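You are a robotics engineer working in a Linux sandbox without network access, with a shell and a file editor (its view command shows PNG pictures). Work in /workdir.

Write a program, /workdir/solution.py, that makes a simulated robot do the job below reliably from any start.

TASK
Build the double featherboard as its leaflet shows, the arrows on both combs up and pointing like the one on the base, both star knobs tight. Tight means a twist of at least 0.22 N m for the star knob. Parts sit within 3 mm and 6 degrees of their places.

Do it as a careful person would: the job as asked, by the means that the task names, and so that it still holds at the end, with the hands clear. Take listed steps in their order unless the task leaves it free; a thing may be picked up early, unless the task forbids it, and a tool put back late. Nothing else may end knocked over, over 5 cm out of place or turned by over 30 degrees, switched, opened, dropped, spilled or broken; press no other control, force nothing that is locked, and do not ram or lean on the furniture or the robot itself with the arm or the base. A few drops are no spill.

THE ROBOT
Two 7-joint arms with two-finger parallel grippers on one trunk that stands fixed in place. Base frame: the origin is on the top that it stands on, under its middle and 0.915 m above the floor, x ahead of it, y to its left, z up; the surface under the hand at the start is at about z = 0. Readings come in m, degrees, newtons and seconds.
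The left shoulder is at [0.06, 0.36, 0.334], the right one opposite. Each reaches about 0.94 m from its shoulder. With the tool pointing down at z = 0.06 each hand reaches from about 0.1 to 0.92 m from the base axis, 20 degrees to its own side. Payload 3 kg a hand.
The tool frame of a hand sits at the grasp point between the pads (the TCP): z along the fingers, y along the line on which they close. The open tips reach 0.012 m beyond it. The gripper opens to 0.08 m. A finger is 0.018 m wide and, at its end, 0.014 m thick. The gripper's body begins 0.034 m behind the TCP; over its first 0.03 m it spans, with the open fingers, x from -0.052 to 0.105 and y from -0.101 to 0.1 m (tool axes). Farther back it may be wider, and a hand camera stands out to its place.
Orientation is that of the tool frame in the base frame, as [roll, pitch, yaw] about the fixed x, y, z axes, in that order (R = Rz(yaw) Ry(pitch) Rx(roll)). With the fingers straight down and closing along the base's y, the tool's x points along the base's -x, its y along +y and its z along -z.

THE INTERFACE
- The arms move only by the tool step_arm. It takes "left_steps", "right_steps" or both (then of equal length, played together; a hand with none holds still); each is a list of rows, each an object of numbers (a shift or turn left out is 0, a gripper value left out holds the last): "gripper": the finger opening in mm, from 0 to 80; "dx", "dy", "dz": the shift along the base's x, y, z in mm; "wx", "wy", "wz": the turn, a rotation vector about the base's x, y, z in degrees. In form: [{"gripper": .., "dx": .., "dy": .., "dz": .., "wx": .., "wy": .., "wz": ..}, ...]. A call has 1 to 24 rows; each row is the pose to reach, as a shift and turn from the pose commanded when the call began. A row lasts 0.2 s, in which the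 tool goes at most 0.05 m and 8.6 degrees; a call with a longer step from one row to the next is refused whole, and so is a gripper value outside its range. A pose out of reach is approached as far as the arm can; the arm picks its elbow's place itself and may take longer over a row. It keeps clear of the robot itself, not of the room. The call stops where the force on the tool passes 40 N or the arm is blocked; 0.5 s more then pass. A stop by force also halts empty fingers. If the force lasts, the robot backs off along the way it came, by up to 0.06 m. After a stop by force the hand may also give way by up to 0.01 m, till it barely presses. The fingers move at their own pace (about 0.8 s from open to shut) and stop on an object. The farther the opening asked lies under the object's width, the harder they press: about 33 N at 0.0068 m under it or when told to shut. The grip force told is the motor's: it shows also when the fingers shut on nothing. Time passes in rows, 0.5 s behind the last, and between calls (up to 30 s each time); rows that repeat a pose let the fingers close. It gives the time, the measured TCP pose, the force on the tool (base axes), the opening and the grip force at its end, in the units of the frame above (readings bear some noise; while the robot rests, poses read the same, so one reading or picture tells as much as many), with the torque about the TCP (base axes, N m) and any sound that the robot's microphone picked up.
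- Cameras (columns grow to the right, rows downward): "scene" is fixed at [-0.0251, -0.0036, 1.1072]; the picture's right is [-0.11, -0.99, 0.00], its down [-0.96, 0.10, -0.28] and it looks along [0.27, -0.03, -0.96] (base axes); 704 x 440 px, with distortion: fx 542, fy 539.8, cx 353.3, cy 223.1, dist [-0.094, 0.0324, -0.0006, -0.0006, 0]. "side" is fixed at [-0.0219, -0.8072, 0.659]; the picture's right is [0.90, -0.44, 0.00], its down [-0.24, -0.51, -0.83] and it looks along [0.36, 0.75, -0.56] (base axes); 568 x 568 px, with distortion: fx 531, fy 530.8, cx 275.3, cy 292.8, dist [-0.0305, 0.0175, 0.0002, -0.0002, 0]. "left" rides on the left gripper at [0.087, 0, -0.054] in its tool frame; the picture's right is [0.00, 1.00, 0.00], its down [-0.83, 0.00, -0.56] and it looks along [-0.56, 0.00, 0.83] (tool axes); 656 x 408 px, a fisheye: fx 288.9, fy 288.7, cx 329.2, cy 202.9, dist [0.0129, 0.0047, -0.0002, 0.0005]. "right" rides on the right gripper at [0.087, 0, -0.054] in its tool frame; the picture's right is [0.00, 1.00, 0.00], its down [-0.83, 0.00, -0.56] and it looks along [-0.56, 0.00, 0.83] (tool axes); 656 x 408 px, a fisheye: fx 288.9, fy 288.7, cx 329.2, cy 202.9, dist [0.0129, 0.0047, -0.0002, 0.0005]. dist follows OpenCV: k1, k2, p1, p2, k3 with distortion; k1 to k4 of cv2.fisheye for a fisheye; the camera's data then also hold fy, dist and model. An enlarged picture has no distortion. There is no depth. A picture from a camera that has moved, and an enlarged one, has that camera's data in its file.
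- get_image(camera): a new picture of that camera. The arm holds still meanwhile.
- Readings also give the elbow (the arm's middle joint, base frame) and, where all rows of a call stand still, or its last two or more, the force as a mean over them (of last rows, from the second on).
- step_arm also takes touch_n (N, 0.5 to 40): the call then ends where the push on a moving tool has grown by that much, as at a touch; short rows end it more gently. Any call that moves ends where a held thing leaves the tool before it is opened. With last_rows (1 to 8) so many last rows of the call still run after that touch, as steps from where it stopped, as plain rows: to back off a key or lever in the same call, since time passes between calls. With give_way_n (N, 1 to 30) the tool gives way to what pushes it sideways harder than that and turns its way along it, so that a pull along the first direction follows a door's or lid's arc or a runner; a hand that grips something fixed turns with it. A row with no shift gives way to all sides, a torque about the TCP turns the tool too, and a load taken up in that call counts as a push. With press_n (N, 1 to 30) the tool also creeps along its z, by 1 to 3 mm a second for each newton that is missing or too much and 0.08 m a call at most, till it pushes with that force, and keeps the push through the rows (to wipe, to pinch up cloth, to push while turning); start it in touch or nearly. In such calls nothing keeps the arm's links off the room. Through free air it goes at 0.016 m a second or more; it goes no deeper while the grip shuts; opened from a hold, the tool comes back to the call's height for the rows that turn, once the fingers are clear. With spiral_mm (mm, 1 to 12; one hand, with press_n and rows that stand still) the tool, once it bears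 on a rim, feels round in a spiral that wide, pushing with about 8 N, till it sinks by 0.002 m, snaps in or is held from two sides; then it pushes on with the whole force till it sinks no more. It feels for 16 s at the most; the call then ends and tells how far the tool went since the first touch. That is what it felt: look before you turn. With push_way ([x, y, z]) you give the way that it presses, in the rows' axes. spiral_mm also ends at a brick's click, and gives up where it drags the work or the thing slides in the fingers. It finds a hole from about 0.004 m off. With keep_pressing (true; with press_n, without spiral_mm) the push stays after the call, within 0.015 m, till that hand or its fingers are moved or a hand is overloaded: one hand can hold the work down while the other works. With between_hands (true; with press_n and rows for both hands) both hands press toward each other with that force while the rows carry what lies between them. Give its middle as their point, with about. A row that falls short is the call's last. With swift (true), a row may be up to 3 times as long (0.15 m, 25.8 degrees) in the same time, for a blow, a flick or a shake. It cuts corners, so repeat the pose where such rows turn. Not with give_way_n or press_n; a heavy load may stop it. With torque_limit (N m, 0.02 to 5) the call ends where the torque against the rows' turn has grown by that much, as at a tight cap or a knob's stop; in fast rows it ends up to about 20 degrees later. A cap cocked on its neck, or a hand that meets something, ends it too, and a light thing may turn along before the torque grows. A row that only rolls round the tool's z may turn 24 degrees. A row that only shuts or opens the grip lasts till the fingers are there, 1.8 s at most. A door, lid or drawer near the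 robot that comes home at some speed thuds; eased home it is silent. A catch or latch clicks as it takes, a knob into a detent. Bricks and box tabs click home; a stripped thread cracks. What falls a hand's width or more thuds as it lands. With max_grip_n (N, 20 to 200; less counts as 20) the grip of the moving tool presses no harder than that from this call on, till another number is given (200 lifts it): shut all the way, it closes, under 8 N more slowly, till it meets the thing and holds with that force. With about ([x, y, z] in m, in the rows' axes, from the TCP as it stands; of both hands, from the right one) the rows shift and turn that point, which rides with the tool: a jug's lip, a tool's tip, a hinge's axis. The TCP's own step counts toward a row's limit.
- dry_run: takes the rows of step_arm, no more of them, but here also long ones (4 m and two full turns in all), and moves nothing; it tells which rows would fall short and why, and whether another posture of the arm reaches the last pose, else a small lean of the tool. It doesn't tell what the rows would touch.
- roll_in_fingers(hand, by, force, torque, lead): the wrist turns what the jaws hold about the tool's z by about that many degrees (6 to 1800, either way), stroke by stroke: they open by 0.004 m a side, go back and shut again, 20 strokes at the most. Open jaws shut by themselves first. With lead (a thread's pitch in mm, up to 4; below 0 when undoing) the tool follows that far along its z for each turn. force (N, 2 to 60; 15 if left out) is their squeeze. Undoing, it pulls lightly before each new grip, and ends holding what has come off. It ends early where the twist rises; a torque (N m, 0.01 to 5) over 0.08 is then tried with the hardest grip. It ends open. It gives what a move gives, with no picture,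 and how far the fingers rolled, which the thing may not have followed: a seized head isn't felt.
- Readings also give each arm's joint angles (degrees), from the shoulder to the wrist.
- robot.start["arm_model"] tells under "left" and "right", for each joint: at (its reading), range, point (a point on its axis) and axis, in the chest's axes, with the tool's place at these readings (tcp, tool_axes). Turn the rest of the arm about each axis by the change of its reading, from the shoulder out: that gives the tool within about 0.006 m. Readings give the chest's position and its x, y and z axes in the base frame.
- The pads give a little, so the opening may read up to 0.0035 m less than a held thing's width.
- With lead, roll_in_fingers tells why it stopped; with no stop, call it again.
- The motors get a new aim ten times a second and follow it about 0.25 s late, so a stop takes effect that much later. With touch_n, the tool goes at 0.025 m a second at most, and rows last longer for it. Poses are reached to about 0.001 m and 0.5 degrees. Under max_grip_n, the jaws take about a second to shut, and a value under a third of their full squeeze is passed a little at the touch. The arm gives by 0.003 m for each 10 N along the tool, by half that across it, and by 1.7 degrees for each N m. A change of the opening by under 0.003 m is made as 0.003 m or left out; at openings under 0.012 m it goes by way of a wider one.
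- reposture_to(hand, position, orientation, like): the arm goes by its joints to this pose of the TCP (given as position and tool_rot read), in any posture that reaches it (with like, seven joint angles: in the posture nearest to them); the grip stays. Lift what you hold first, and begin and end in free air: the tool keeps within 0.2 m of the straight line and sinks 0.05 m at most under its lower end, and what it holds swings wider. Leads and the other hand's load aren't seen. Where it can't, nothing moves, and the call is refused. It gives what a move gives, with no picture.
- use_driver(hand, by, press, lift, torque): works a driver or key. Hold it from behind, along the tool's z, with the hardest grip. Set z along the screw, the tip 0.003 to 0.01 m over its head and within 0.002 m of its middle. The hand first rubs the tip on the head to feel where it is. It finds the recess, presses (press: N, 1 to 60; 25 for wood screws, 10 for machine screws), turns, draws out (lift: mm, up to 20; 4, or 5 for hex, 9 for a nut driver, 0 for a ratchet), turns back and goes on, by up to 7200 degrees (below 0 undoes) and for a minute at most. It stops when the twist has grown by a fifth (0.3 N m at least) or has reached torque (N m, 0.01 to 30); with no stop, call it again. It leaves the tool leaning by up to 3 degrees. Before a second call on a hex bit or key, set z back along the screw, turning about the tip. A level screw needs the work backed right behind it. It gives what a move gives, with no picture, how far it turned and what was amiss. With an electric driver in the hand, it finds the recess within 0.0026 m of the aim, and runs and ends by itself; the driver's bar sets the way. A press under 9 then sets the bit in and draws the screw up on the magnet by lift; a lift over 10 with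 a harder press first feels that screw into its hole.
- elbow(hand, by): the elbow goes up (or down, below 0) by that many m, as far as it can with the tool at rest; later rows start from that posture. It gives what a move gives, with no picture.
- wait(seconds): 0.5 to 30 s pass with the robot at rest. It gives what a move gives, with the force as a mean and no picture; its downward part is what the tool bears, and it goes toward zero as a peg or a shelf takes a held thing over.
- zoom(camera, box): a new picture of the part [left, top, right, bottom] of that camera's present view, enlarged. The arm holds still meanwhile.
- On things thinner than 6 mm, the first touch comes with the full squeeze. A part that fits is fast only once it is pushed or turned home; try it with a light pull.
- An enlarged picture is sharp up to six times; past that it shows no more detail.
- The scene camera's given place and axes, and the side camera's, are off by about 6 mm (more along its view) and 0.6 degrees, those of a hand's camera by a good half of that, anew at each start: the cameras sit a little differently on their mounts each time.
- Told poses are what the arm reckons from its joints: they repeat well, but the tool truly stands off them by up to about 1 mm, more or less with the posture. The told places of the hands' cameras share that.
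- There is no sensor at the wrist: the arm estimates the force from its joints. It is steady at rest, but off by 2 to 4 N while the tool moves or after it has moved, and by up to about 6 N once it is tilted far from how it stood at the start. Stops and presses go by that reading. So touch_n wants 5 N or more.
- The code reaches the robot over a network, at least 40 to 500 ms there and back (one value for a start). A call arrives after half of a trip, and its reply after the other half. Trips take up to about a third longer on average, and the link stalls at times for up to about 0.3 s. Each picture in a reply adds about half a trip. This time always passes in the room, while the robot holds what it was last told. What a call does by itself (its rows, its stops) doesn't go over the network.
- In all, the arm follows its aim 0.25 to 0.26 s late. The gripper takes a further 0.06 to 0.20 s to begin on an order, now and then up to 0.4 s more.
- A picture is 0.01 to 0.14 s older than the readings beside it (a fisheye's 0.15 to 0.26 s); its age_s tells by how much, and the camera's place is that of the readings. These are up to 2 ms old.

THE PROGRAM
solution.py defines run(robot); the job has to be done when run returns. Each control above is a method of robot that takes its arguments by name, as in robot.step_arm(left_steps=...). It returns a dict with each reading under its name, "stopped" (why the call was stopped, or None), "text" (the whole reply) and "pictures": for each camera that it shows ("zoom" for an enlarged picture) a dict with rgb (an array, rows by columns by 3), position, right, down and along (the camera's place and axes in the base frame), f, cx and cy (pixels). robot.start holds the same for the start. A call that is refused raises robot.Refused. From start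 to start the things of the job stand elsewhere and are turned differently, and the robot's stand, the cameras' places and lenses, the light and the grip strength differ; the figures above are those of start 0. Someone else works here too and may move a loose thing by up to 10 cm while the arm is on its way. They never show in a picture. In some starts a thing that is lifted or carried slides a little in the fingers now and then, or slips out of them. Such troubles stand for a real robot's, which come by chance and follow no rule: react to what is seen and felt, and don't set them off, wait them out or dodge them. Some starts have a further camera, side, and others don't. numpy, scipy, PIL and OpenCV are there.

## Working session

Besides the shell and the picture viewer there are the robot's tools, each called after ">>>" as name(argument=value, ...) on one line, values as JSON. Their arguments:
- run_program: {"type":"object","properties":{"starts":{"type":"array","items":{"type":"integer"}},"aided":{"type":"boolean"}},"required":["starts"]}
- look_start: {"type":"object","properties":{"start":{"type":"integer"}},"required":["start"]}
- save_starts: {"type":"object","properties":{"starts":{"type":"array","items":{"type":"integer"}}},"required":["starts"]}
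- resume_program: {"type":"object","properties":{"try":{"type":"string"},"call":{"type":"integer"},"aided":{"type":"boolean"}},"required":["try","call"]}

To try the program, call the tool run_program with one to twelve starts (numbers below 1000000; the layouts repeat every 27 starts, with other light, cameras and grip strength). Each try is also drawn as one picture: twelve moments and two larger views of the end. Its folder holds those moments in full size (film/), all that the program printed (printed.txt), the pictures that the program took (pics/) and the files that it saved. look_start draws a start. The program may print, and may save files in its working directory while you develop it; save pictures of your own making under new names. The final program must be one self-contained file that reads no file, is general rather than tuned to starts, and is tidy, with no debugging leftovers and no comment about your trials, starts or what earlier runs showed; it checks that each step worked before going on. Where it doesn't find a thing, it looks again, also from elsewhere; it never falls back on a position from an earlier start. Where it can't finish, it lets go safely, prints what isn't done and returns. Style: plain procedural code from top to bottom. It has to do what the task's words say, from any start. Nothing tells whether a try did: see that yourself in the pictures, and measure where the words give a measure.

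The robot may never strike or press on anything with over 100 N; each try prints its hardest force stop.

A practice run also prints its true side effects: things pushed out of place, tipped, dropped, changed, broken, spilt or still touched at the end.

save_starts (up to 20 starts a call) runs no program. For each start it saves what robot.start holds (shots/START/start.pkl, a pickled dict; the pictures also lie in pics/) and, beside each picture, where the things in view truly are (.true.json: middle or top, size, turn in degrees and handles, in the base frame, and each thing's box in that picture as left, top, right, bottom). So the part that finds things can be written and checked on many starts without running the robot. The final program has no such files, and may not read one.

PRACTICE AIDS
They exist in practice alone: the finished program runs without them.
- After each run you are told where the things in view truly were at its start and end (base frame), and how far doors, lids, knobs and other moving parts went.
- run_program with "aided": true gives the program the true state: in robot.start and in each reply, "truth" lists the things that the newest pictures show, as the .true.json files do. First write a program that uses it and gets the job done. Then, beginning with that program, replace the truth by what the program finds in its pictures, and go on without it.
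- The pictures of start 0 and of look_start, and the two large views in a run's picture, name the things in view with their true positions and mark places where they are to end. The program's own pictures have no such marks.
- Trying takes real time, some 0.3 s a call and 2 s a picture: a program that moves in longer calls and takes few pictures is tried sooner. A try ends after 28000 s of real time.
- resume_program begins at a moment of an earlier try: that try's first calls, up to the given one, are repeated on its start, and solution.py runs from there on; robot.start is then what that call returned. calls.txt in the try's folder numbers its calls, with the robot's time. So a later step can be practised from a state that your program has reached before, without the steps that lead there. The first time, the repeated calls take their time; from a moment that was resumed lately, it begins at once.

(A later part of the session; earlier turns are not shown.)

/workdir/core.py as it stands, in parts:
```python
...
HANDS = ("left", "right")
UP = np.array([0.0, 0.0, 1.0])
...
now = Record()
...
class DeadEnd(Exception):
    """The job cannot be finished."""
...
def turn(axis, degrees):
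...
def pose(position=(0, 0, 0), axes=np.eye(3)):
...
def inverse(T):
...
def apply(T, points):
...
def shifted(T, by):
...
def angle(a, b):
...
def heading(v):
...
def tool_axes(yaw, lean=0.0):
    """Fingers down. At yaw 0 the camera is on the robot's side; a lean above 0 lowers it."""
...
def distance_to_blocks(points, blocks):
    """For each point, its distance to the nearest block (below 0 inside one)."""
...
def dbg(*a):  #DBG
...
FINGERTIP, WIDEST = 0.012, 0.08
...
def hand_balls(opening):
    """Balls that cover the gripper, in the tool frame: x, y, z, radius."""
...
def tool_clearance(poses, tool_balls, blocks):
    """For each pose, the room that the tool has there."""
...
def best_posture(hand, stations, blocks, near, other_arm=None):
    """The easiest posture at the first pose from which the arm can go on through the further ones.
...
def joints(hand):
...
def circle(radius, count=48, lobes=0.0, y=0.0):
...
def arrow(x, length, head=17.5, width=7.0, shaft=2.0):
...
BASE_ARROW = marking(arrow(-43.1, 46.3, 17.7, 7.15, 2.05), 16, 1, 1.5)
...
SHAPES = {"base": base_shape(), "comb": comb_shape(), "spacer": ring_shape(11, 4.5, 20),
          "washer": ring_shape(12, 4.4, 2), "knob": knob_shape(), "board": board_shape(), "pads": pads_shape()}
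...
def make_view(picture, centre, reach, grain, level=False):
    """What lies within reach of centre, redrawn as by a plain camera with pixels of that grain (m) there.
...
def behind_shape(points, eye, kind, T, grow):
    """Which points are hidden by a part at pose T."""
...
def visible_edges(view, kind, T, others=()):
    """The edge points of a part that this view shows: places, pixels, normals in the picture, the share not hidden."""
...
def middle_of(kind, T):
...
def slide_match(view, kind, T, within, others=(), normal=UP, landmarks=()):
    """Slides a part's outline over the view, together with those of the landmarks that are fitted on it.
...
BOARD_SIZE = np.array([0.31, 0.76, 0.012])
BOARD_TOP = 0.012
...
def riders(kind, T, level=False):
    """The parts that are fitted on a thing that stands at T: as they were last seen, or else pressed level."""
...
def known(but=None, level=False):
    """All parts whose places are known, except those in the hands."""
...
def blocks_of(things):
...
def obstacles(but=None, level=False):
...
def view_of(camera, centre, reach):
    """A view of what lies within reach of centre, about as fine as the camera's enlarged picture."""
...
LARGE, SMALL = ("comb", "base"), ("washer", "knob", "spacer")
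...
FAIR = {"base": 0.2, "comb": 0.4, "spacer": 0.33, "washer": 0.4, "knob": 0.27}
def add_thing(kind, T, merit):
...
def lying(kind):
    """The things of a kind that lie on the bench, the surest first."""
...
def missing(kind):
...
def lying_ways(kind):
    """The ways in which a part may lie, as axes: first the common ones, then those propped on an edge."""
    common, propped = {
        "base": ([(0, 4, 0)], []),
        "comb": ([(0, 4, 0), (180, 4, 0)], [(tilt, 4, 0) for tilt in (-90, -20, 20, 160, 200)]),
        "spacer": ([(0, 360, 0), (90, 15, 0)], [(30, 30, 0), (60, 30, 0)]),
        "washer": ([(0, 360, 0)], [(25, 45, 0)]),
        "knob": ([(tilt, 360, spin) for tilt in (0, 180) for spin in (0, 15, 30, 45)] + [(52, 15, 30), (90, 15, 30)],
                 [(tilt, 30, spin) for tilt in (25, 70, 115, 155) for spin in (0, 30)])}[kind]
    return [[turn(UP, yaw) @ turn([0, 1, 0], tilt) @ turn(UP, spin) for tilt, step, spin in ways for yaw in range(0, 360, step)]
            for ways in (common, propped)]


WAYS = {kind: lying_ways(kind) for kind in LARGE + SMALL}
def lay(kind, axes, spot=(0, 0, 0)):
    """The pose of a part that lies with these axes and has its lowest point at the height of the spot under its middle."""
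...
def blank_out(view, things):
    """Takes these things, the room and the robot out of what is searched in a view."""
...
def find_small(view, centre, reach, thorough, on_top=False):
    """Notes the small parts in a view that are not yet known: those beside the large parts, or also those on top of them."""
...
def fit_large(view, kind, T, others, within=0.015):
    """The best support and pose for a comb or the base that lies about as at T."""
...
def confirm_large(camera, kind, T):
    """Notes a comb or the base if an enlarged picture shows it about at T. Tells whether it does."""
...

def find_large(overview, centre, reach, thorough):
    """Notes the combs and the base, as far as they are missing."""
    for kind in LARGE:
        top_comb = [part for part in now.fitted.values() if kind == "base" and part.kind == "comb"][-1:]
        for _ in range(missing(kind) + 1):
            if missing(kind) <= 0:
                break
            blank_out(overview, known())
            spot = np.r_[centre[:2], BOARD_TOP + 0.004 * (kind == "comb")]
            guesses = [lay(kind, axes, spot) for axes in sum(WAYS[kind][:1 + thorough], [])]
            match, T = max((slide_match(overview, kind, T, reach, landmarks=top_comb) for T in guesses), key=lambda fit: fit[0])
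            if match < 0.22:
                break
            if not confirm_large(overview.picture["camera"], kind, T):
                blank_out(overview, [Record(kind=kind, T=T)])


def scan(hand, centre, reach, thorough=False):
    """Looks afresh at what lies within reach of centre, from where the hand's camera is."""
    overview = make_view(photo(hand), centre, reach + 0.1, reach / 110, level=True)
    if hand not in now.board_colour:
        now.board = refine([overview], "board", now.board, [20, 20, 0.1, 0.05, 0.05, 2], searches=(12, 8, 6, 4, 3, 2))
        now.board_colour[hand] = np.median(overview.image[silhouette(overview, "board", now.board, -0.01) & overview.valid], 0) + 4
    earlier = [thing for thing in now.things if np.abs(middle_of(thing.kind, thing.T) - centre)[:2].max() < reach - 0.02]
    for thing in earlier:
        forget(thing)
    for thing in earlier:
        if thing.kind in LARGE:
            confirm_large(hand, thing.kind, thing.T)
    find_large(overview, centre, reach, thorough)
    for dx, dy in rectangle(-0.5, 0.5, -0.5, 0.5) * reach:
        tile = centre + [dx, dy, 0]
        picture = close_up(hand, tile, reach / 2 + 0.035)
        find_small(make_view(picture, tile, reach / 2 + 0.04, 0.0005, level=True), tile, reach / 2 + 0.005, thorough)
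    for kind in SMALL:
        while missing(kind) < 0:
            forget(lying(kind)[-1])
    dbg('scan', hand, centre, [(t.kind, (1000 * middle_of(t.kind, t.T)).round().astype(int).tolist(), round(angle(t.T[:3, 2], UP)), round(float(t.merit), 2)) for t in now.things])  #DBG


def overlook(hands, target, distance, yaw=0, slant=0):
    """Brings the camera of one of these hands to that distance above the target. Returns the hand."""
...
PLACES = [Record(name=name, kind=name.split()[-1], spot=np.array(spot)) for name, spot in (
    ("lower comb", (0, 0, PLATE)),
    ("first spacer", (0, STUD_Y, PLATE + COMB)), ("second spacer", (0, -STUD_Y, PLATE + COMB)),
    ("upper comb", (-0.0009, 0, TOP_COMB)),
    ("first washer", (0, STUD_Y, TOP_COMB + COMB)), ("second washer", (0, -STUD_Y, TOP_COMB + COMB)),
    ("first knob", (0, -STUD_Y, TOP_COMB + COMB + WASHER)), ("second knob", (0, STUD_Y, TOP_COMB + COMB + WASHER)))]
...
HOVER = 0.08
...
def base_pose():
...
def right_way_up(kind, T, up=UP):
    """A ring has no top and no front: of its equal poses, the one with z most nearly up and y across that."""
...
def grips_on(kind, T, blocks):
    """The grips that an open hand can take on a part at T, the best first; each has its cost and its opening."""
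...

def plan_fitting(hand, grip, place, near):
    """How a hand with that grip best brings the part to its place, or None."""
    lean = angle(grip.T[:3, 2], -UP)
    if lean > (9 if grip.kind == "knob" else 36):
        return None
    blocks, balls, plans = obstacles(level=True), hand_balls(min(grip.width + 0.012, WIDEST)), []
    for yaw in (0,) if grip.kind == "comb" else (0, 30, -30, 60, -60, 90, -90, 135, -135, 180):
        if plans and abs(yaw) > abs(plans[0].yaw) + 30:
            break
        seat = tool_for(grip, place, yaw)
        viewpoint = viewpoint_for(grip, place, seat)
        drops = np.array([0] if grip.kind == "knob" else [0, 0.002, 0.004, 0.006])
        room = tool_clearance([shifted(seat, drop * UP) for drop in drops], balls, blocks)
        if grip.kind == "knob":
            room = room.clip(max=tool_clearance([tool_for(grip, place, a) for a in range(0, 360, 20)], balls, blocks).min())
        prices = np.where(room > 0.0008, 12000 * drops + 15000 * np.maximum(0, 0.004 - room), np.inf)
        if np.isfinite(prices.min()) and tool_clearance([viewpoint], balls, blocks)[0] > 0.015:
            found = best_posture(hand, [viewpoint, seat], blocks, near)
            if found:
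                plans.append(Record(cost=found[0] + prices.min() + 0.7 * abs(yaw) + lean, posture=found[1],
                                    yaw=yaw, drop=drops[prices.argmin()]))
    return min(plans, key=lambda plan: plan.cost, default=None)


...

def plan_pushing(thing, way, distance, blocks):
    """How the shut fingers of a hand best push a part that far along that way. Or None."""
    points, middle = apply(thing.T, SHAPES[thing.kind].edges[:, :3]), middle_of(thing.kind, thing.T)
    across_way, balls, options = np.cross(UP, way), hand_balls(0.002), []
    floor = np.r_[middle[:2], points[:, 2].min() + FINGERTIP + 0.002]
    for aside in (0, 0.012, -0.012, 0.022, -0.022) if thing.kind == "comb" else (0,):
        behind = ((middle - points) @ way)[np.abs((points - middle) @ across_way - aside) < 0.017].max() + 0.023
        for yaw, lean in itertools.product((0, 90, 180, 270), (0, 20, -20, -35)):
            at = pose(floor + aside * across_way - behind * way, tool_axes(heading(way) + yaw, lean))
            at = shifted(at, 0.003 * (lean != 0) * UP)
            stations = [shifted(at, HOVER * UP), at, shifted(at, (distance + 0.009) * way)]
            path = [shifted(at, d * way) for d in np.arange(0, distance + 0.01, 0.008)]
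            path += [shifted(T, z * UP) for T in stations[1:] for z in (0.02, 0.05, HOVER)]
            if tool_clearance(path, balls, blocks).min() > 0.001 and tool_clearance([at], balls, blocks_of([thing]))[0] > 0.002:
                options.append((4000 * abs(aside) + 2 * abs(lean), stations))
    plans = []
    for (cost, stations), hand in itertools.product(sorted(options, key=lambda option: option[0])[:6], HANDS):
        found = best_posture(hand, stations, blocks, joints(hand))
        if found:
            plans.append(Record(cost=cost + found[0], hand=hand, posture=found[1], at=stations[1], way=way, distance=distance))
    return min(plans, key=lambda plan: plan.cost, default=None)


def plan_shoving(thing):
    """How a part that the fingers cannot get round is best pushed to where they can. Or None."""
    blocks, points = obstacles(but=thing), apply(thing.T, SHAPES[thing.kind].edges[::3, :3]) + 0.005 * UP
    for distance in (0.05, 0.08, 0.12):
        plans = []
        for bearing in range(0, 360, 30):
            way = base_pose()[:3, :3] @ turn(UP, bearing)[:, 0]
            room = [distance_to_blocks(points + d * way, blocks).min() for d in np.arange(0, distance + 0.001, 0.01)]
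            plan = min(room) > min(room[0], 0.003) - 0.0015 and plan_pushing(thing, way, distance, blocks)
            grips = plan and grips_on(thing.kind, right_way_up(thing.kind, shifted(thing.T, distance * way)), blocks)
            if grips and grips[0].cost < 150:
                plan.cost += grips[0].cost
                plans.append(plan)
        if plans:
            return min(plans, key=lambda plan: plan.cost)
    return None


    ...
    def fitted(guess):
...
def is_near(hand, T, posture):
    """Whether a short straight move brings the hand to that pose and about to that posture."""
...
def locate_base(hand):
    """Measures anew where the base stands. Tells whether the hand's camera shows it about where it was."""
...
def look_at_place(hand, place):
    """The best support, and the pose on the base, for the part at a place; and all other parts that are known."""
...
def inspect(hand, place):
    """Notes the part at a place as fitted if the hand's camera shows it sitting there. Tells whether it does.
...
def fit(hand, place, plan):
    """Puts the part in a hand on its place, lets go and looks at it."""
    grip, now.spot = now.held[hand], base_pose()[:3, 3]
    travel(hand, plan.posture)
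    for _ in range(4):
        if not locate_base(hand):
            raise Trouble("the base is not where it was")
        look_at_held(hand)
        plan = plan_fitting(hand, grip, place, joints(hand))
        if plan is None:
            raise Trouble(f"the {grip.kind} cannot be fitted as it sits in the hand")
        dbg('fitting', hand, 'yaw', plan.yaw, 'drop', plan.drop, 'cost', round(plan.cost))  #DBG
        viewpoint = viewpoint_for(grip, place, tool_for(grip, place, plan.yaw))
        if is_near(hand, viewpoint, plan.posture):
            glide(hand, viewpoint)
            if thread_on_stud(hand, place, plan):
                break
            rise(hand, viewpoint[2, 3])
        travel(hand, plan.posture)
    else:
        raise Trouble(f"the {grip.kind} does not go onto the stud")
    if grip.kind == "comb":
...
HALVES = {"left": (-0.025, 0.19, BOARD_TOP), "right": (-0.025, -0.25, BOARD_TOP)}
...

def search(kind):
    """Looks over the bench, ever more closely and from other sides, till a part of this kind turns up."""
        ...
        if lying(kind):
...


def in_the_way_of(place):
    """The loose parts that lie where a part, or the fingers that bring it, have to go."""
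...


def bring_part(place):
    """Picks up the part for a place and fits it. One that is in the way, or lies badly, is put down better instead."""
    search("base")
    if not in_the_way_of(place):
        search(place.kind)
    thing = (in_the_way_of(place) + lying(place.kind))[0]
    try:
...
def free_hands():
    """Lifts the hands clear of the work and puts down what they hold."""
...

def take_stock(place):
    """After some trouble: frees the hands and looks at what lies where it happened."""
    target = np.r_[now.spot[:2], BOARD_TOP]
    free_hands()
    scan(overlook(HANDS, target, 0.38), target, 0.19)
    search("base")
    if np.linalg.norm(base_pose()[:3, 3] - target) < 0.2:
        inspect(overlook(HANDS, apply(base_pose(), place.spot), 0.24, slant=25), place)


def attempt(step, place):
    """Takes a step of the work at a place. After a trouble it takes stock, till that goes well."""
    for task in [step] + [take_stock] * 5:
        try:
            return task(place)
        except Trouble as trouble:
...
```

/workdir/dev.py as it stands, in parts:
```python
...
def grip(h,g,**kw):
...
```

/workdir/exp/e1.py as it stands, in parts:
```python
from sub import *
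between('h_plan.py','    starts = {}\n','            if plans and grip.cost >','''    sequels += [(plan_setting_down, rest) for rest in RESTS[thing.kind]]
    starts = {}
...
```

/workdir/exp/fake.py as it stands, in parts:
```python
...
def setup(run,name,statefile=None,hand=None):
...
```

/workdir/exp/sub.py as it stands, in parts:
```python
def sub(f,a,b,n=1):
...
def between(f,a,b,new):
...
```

View /workdir/viz/a.png

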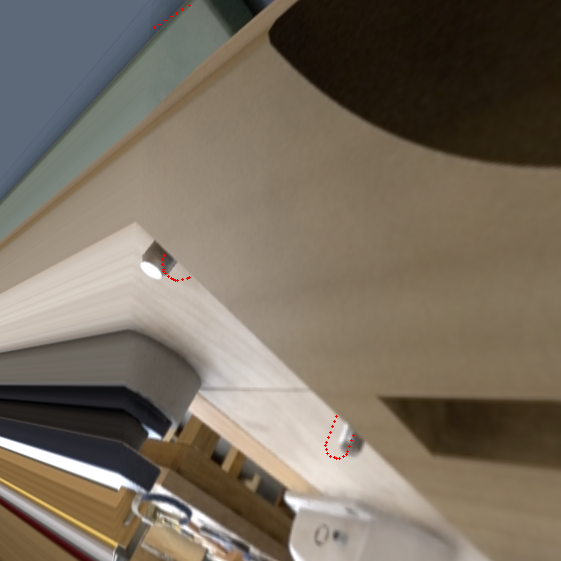

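```bash
cd /workdir/exp; export OMP_NUM_THREADS=1 OPENBLAS_NUM_THREADS=1; cat > _x.py <<'EOF'
from sub import *
sub('j_fit.py','''    for _ in range(4):
        if not locate_base(hand):''','''    for tried in range(4):
        if not locate_base(hand):''')
sub('j_fit.py','        if is_near(hand, viewpoint, plan.posture):','        if is_near(hand, viewpoint, joints(hand) if tried else plan.posture):')
sub('h_plan.py','''def plan_fitting(hand, grip, place, near):''','''def hides_base(hand, grip, at):
    """Whether the part in a hand at that pose keeps its camera from seeing the base's arrow."""
    arrow_rim, camera = apply(base_pose(), BASE_ARROW[:, :3]), (at @ now.seat[hand])[:3, 3]
    return behind_shape(arrow_rim, camera, grip.kind, at @ grip.T, 0.002).mean() > 0.6


def plan_fitting(hand, grip, place, near):''')
sub('h_plan.py','''        if np.isfinite(prices.min()) and tool_clearance([viewpoint], balls, blocks)[0] > 0.015:
''','''        can_see = tool_clearance([viewpoint], balls, blocks)[0] > 0.015 and not hides_base(hand, grip, viewpoint)
        if np.isfinite(prices.min()) and can_see:
''')
between('h_plan.py','def plan_pushing(thing',None,'''def plan_pushing(thing, way, distance, blocks):
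    """How the shut fingers of a hand best push a part that far along that way; one on edge is pushed over. Or None."""
    points, middle = apply(thing.T, SHAPES[thing.kind].edges[:, :3]), middle_of(thing.kind, thing.T)
    bottom, top = points[:, 2].min(), points[:, 2].max()
    heights = np.arange(top - 0.02 if top - bottom > 0.04 else bottom + 0.002, max(top - 0.007, bottom + 0.003), 0.006)
    asides = (0, 0.012, -0.012, 0.022, -0.022) if thing.kind == "comb" else (0,)
    across_way, balls, options = np.cross(UP, way), hand_balls(0.002), []
    for height, aside in itertools.product(heights, asides):
        ahead = (np.abs((points - middle) @ across_way - aside) < 0.017) & (points[:, 2] > height - 0.003)
        if not ahead.any() or len(options) > 5:
            continue
        start = middle + aside * across_way - (((middle - points[ahead]) @ way).max() + 0.023) * way
        for yaw, lean in itertools.product((0, 90, 180, 270), (0, 20, -20, -35)):
            at = pose([*start[:2], height + FINGERTIP + 0.003 * (lean != 0)], tool_axes(heading(way) + yaw, lean))
            stations = [shifted(at, HOVER * UP), at, shifted(at, (distance + 0.009) * way)]
            path = [shifted(at, d * way) for d in np.arange(0, distance + 0.01, 0.008)]
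            path += [shifted(T, z * UP) for T in stations[1:] for z in (0.02, 0.05, HOVER)]
            if tool_clearance([at], balls, blocks_of([thing]))[0] > 0.002 and tool_clearance(path, balls, blocks).min() > 0.001:
                options.append((4000 * abs(aside) + 2 * abs(lean), stations))
    plans = []
    for (cost, stations), hand in itertools.product(sorted(options, key=lambda option: option[0])[:4], HANDS):
        found = best_posture(hand, stations, blocks, joints(hand))
        if found:
            plans.append(Record(cost=cost + found[0] / 2, hand=hand, posture=found[1], at=stations[1], way=way, distance=distance))
    return min(plans, key=lambda plan: plan.cost, default=None)


def plan_shoving(thing):
    """How a part that no hand can take is best pushed to where one can, or at least to more room. Or None."""
    kind, plans = thing.kind, []
    blocks = [one for one in obstacles(but=thing) if distance_to_blocks(thing.T[None, :3, 3], [one])[0] < 0.4]
    points = apply(thing.T, SHAPES[kind].edges[::3, :3]) + 0.005 * UP
    on_edge = kind == "comb" and abs(thing.T[2, 2]) < 0.5
    for bearing, distance in itertools.product(range(0, 360, 30), (0.04, 0.08, 0.125) if kind == "comb" else (0.025, 0.05)):
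        way = base_pose()[:3, :3] @ turn(UP, bearing)[:, 0]
        room = [distance_to_blocks(points + d * way, blocks).min() for d in np.arange(0, distance + 0.001, 0.005)]
        end = shifted(thing.T, distance * way)
        plan = min(room) > min(room[0], 0.003) - 0.002 and plan_pushing(thing, way, distance, blocks)
        if plan:
            grips = [] if on_edge else grips_on(kind, right_way_up(kind, end), blocks)
            off_board = np.abs(apply(inverse(now.board), middle_of(kind, end))[:2]) > BOARD_SIZE[:2] / 2 - 0.02
            plan.cost += min([250] + [grip.cost for grip in grips]) + 400 * distance + 150 * off_board.any()
            plan.cost -= 3000 * min(0.03, distance_to_blocks(points + distance * way, blocks[2:]).min())
            plan.cost -= 400 * on_edge * abs(way @ thing.T[:3, 2])
            plans.append(plan)
    return min(plans, key=lambda plan: plan.cost, default=None)

''')
sub('g_find.py','''        "comb": ([(0, 4, 0), (180, 4, 0)], [(tilt, 4, 0) for tilt in (-90, -20, 20, 160, 200)]),
''','''        "comb": ([(0, 4, 0), (180, 4, 0)], [(tilt, 4, 0) for tilt in (-90, -20, 20, 160, 200)]),
''')
between('g_find.py','def find_large(overview','def scan(','''def find_large(overview, kind, guesses, within):
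    """Notes the combs or the base, as far as they are missing, by sliding these guesses over a view."""
    top_comb = [part for part in now.fitted.values() if kind == "base" and part.kind == "comb"][-1:]
    for _ in range(missing(kind) + 1):
        if missing(kind) <= 0:
            break
        blank_out(overview, known())
        match, T = max((slide_match(overview, kind, T, within, landmarks=top_comb) for T in guesses), key=lambda fit: fit[0])
        if match < 0.22:
            break
        if not confirm_large(overview.picture["camera"], kind, T):
            blank_out(overview, [Record(kind=kind, T=T)])


def find_comb_on_base(hand, B):
    """Notes a comb that has come down on the base, which stands about at B. It may lean on it at any angle."""
    view = view_of(hand, apply(B, [0, 0, 0.03]), 0.15)
    overview = make_view(view.picture, apply(B, [0, 0, 0.03]), 0.24, 0.0015, level=True)
    base = Record(kind="base", T=B)
    for thing in [base] + riders("base", B):
        for uv in visible_edges(overview, thing.kind, thing.T, riders("base", B) * (thing is base))[1]:
            cv2.circle(overview.soft, uv.round().astype(int).tolist(), 1, 0, -1)
    matches = []
    for tilt, z in itertools.product(range(0, 360, 18), (0.003, 0.025)):
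        guesses = [B @ lay("comb", turn(UP, yaw + half) @ turn([0, 1, 0], tilt), (0, 0, z)) for yaw in range(-12, 13, 4) for half in (0, 180)]
        matches.append(max((slide_match(overview, "comb", T, 0.09) for T in guesses), key=lambda match: match[0]))
    others = [thing for thing in known() if thing.kind != "base" and thing.T[2, 3] < 0.03]
    fits = [fit_large(view, "comb", T, others) for _, T in sorted(matches, key=lambda match: -match[0])[:6]]
    fits = [(merit, T) for merit, T in fits if all(np.linalg.norm(T[:3, 3] - thing.T[:3, 3]) > 0.01 for thing in known() + riders("base", B))]
    merit, T = max(fits, key=lambda fit: fit[0], default=(0, None))
    dbg('comb on base', [(round(m, 2), (1000 * middle_of('comb', F)).round().astype(int).tolist(), round(angle(F[:3, 2], UP))) for m, F in fits])  #DBG
    if merit > FAIR["comb"]:
        add_thing("comb", T, merit)


''')
sub('g_find.py','''    find_large(overview, centre, reach, thorough)
''','''    for kind, z in (("comb", BOARD_TOP + 0.004), ("base", BOARD_TOP)):
        find_large(overview, kind, [lay(kind, axes, (*centre[:2], z)) for axes in sum(WAYS[kind][:1 + thorough], [])], reach)
''')
between('k_run.py','def search(kind):','def in_the_way_of','''def look_over_base(place, yaw=0, slant=25):
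    """Looks closely at the base: how its top comb lies, whether the part for a place is on, and what lies loose on top."""
    target = apply(base_pose(), [0, 0, place.spot[2]])
    hand = overlook(HANDS, target, 0.26, yaw, slant)
    inspect(hand, place)
    for comb in [comb for comb in PLACES if comb.kind == "comb" and comb.name in now.fitted][-1:]:
        merit, T, _ = look_at_place(hand, comb)
        now.fitted[comb.name].T = T if merit > FAIR["comb"] else now.fitted[comb.name].T
    if any(missing(kind) > 0 for kind in SMALL):
        find_small(view_of(hand, target, 0.13), target, 0.1, thorough=True, on_top=True)
    if missing("comb") > 0:
        find_comb_on_base(hand, base_pose())
    dbg('on top', hand, [(t.kind, (1000 * middle_of(t.kind, t.T)).round().astype(int).tolist(), round(angle(t.T[:3, 2], UP)), round(float(t.merit), 2)) for t in now.things if np.linalg.norm(t.T[:3, 3] - target) < 0.15])  #DBG


def search(kind, place):
    """Looks over the bench, ever more closely and from other sides, till all parts of this kind have turned up."""
    wide = [(centre, 0.45, 0.22, 0, 0, False) for centre in HALVES.values()]
    outer = [((x, y, 0), 0.4, 0.2, 0, 0, False) for x, y in ((-0.2, 0), (-0.05, -0.5), (0, 0.45))]
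    close = [((-0.02, y, BOARD_TOP), 0.33, 0.17, yaw, 15, True) for yaw in (60, -60) for y in (0, -0.28, 0.28)]
    for centre, distance, reach, yaw, slant, thorough in wide + outer + close:
        if missing(kind) <= 0:
            return
        if (centre, distance, reach, yaw, slant, thorough) == close[0]:
            now.misses = []
        try:
            target = apply(now.board, centre)
            scan(overlook(HANDS, target, distance, yaw, slant), target, reach, thorough)
            if missing(kind) > 0 and lying("base") and abs(centre[1]) < 0.1:
                look_over_base(place, 2 * yaw, 2 * slant)
        except Trouble as trouble:
            print("Looking on, as", trouble)
    if not lying(kind) and place.name not in now.fitted:
        raise DeadEnd(f"no {kind} is to be found")


''')
sub('k_run.py','''    search("base")
    if not in_the_way_of(place):
        search(place.kind)
''','''    search("base", place)
    if not in_the_way_of(place):
        search(place.kind, place)
    if place.name in now.fitted:
        return
''')
between('k_run.py','def take_stock(place):','def attempt','''def take_stock(place):
    """After some trouble: frees the hands and looks at what lies where it happened."""
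    target, bases = np.r_[now.spot[:2], BOARD_TOP], lying("base")
    free_hands()
    hand = overlook(HANDS, target, 0.38)
    scan(hand, target, 0.19)
    if bases and not lying("base") and missing("comb") > 0:
        find_comb_on_base(hand, bases[0].T)
        confirm_large(hand, "base", bases[0].T)
    search("base", place)
    if np.linalg.norm(base_pose()[:3, 3] - target) < 0.2:
        look_over_base(place)


''')
EOF
python3 _x.py; cd ..; python3 build.py; cd exp; cat > c3.py <<'EOF'
from fake import *
import core
def case(run,name,state,centre,keep=None):
    hand,full=setup(run,name,state); now.held=dict.fromkeys(HANDS); now.seat={h:pose([0.087,0,-0.054]) for h in HANDS}
    base=lying('base')[0]
    now.things=[t for t in now.things if t is base or np.linalg.norm(t.T[:2,3]-base.T[:2,3])>0.1]
    confirm=fit_large(core.view_of(hand,base.T[:3,3],0.125),'base',base.T,[]); base.T=confirm[1]
    return hand,base
for run,name,state in (('030_start81','133','v009'),('030_start88','170','v020'),('030_start96','130','v012')):
    hand,base=case(run,name,state,None); t=time.time()
    core.find_comb_on_base(hand,base.T); print(run,round(time.time()-t),'s')
    th=now.things[-1]; t=time.time()
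    p=plan_shoving(th); print('  shove',p and (p.hand,p.way*p.distance*1000,p.at[:3,3]*1000,angle(p.at[:3,2],-UP),p.cost),round(time.time()-t),'s')
EOF
python3 c3.py
```

```text
[154] comb on base [(np.float64(0.44), [284, -24, 49], 90), (np.float64(0.42), [284, -25, 49], 90), (np.float64(0.29), [298, -12, 23], 89), (np.float64(0.41), [284, -15, 75], 86), (np.float64(0.11), [292, -20, 62], 73), (np.float64(0.14), [308, -12, 38], 108)]
030_start81 6 s
  shove ('right', array([80.  ,  0.23,  0.07]), array([253.64, -23.61,  72.8 ]), np.float64(0.0), np.float64(-193.81493013309893)) 5 s
[320] comb on base [(np.float64(0.5), [346, 109, 30], 5), (np.float64(0.6), [343, 109, 28], 21), (np.float64(0.37), [348, 109, 31], 15), (np.float64(0.44), [343, 109, 27], 159), (np.float64(0.43), [347, 109, 30], 175), (np.float64(0.6), [344, 109, 27], 20)]
030_start88 5 s
  shove ('right', array([69.36, 39.87, -0.01]), array([292.3 ,  79.58,  47.99]), np.float64(0.0), np.float64(212.58524856118748)) 14 s
[175] comb on base [(np.float64(0.61), [344, 112, 27], 20), (np.float64(0.49), [347, 112, 28], 4), (np.float64(0.45), [344, 112, 27], 160), (np.float64(0.37), [348, 112, 31], 14), (np.float64(0.41), [347, 112, 29], 175), (np.float64(0.32), [347, 112, 34], 157)]
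030_start96 6 s
  shove ('right', array([34.62, 20.04,  0.01]), array([292.46,  82.07,  47.59]), np.float64(0.0), np.float64(209.59562796313693)) 23 s
```

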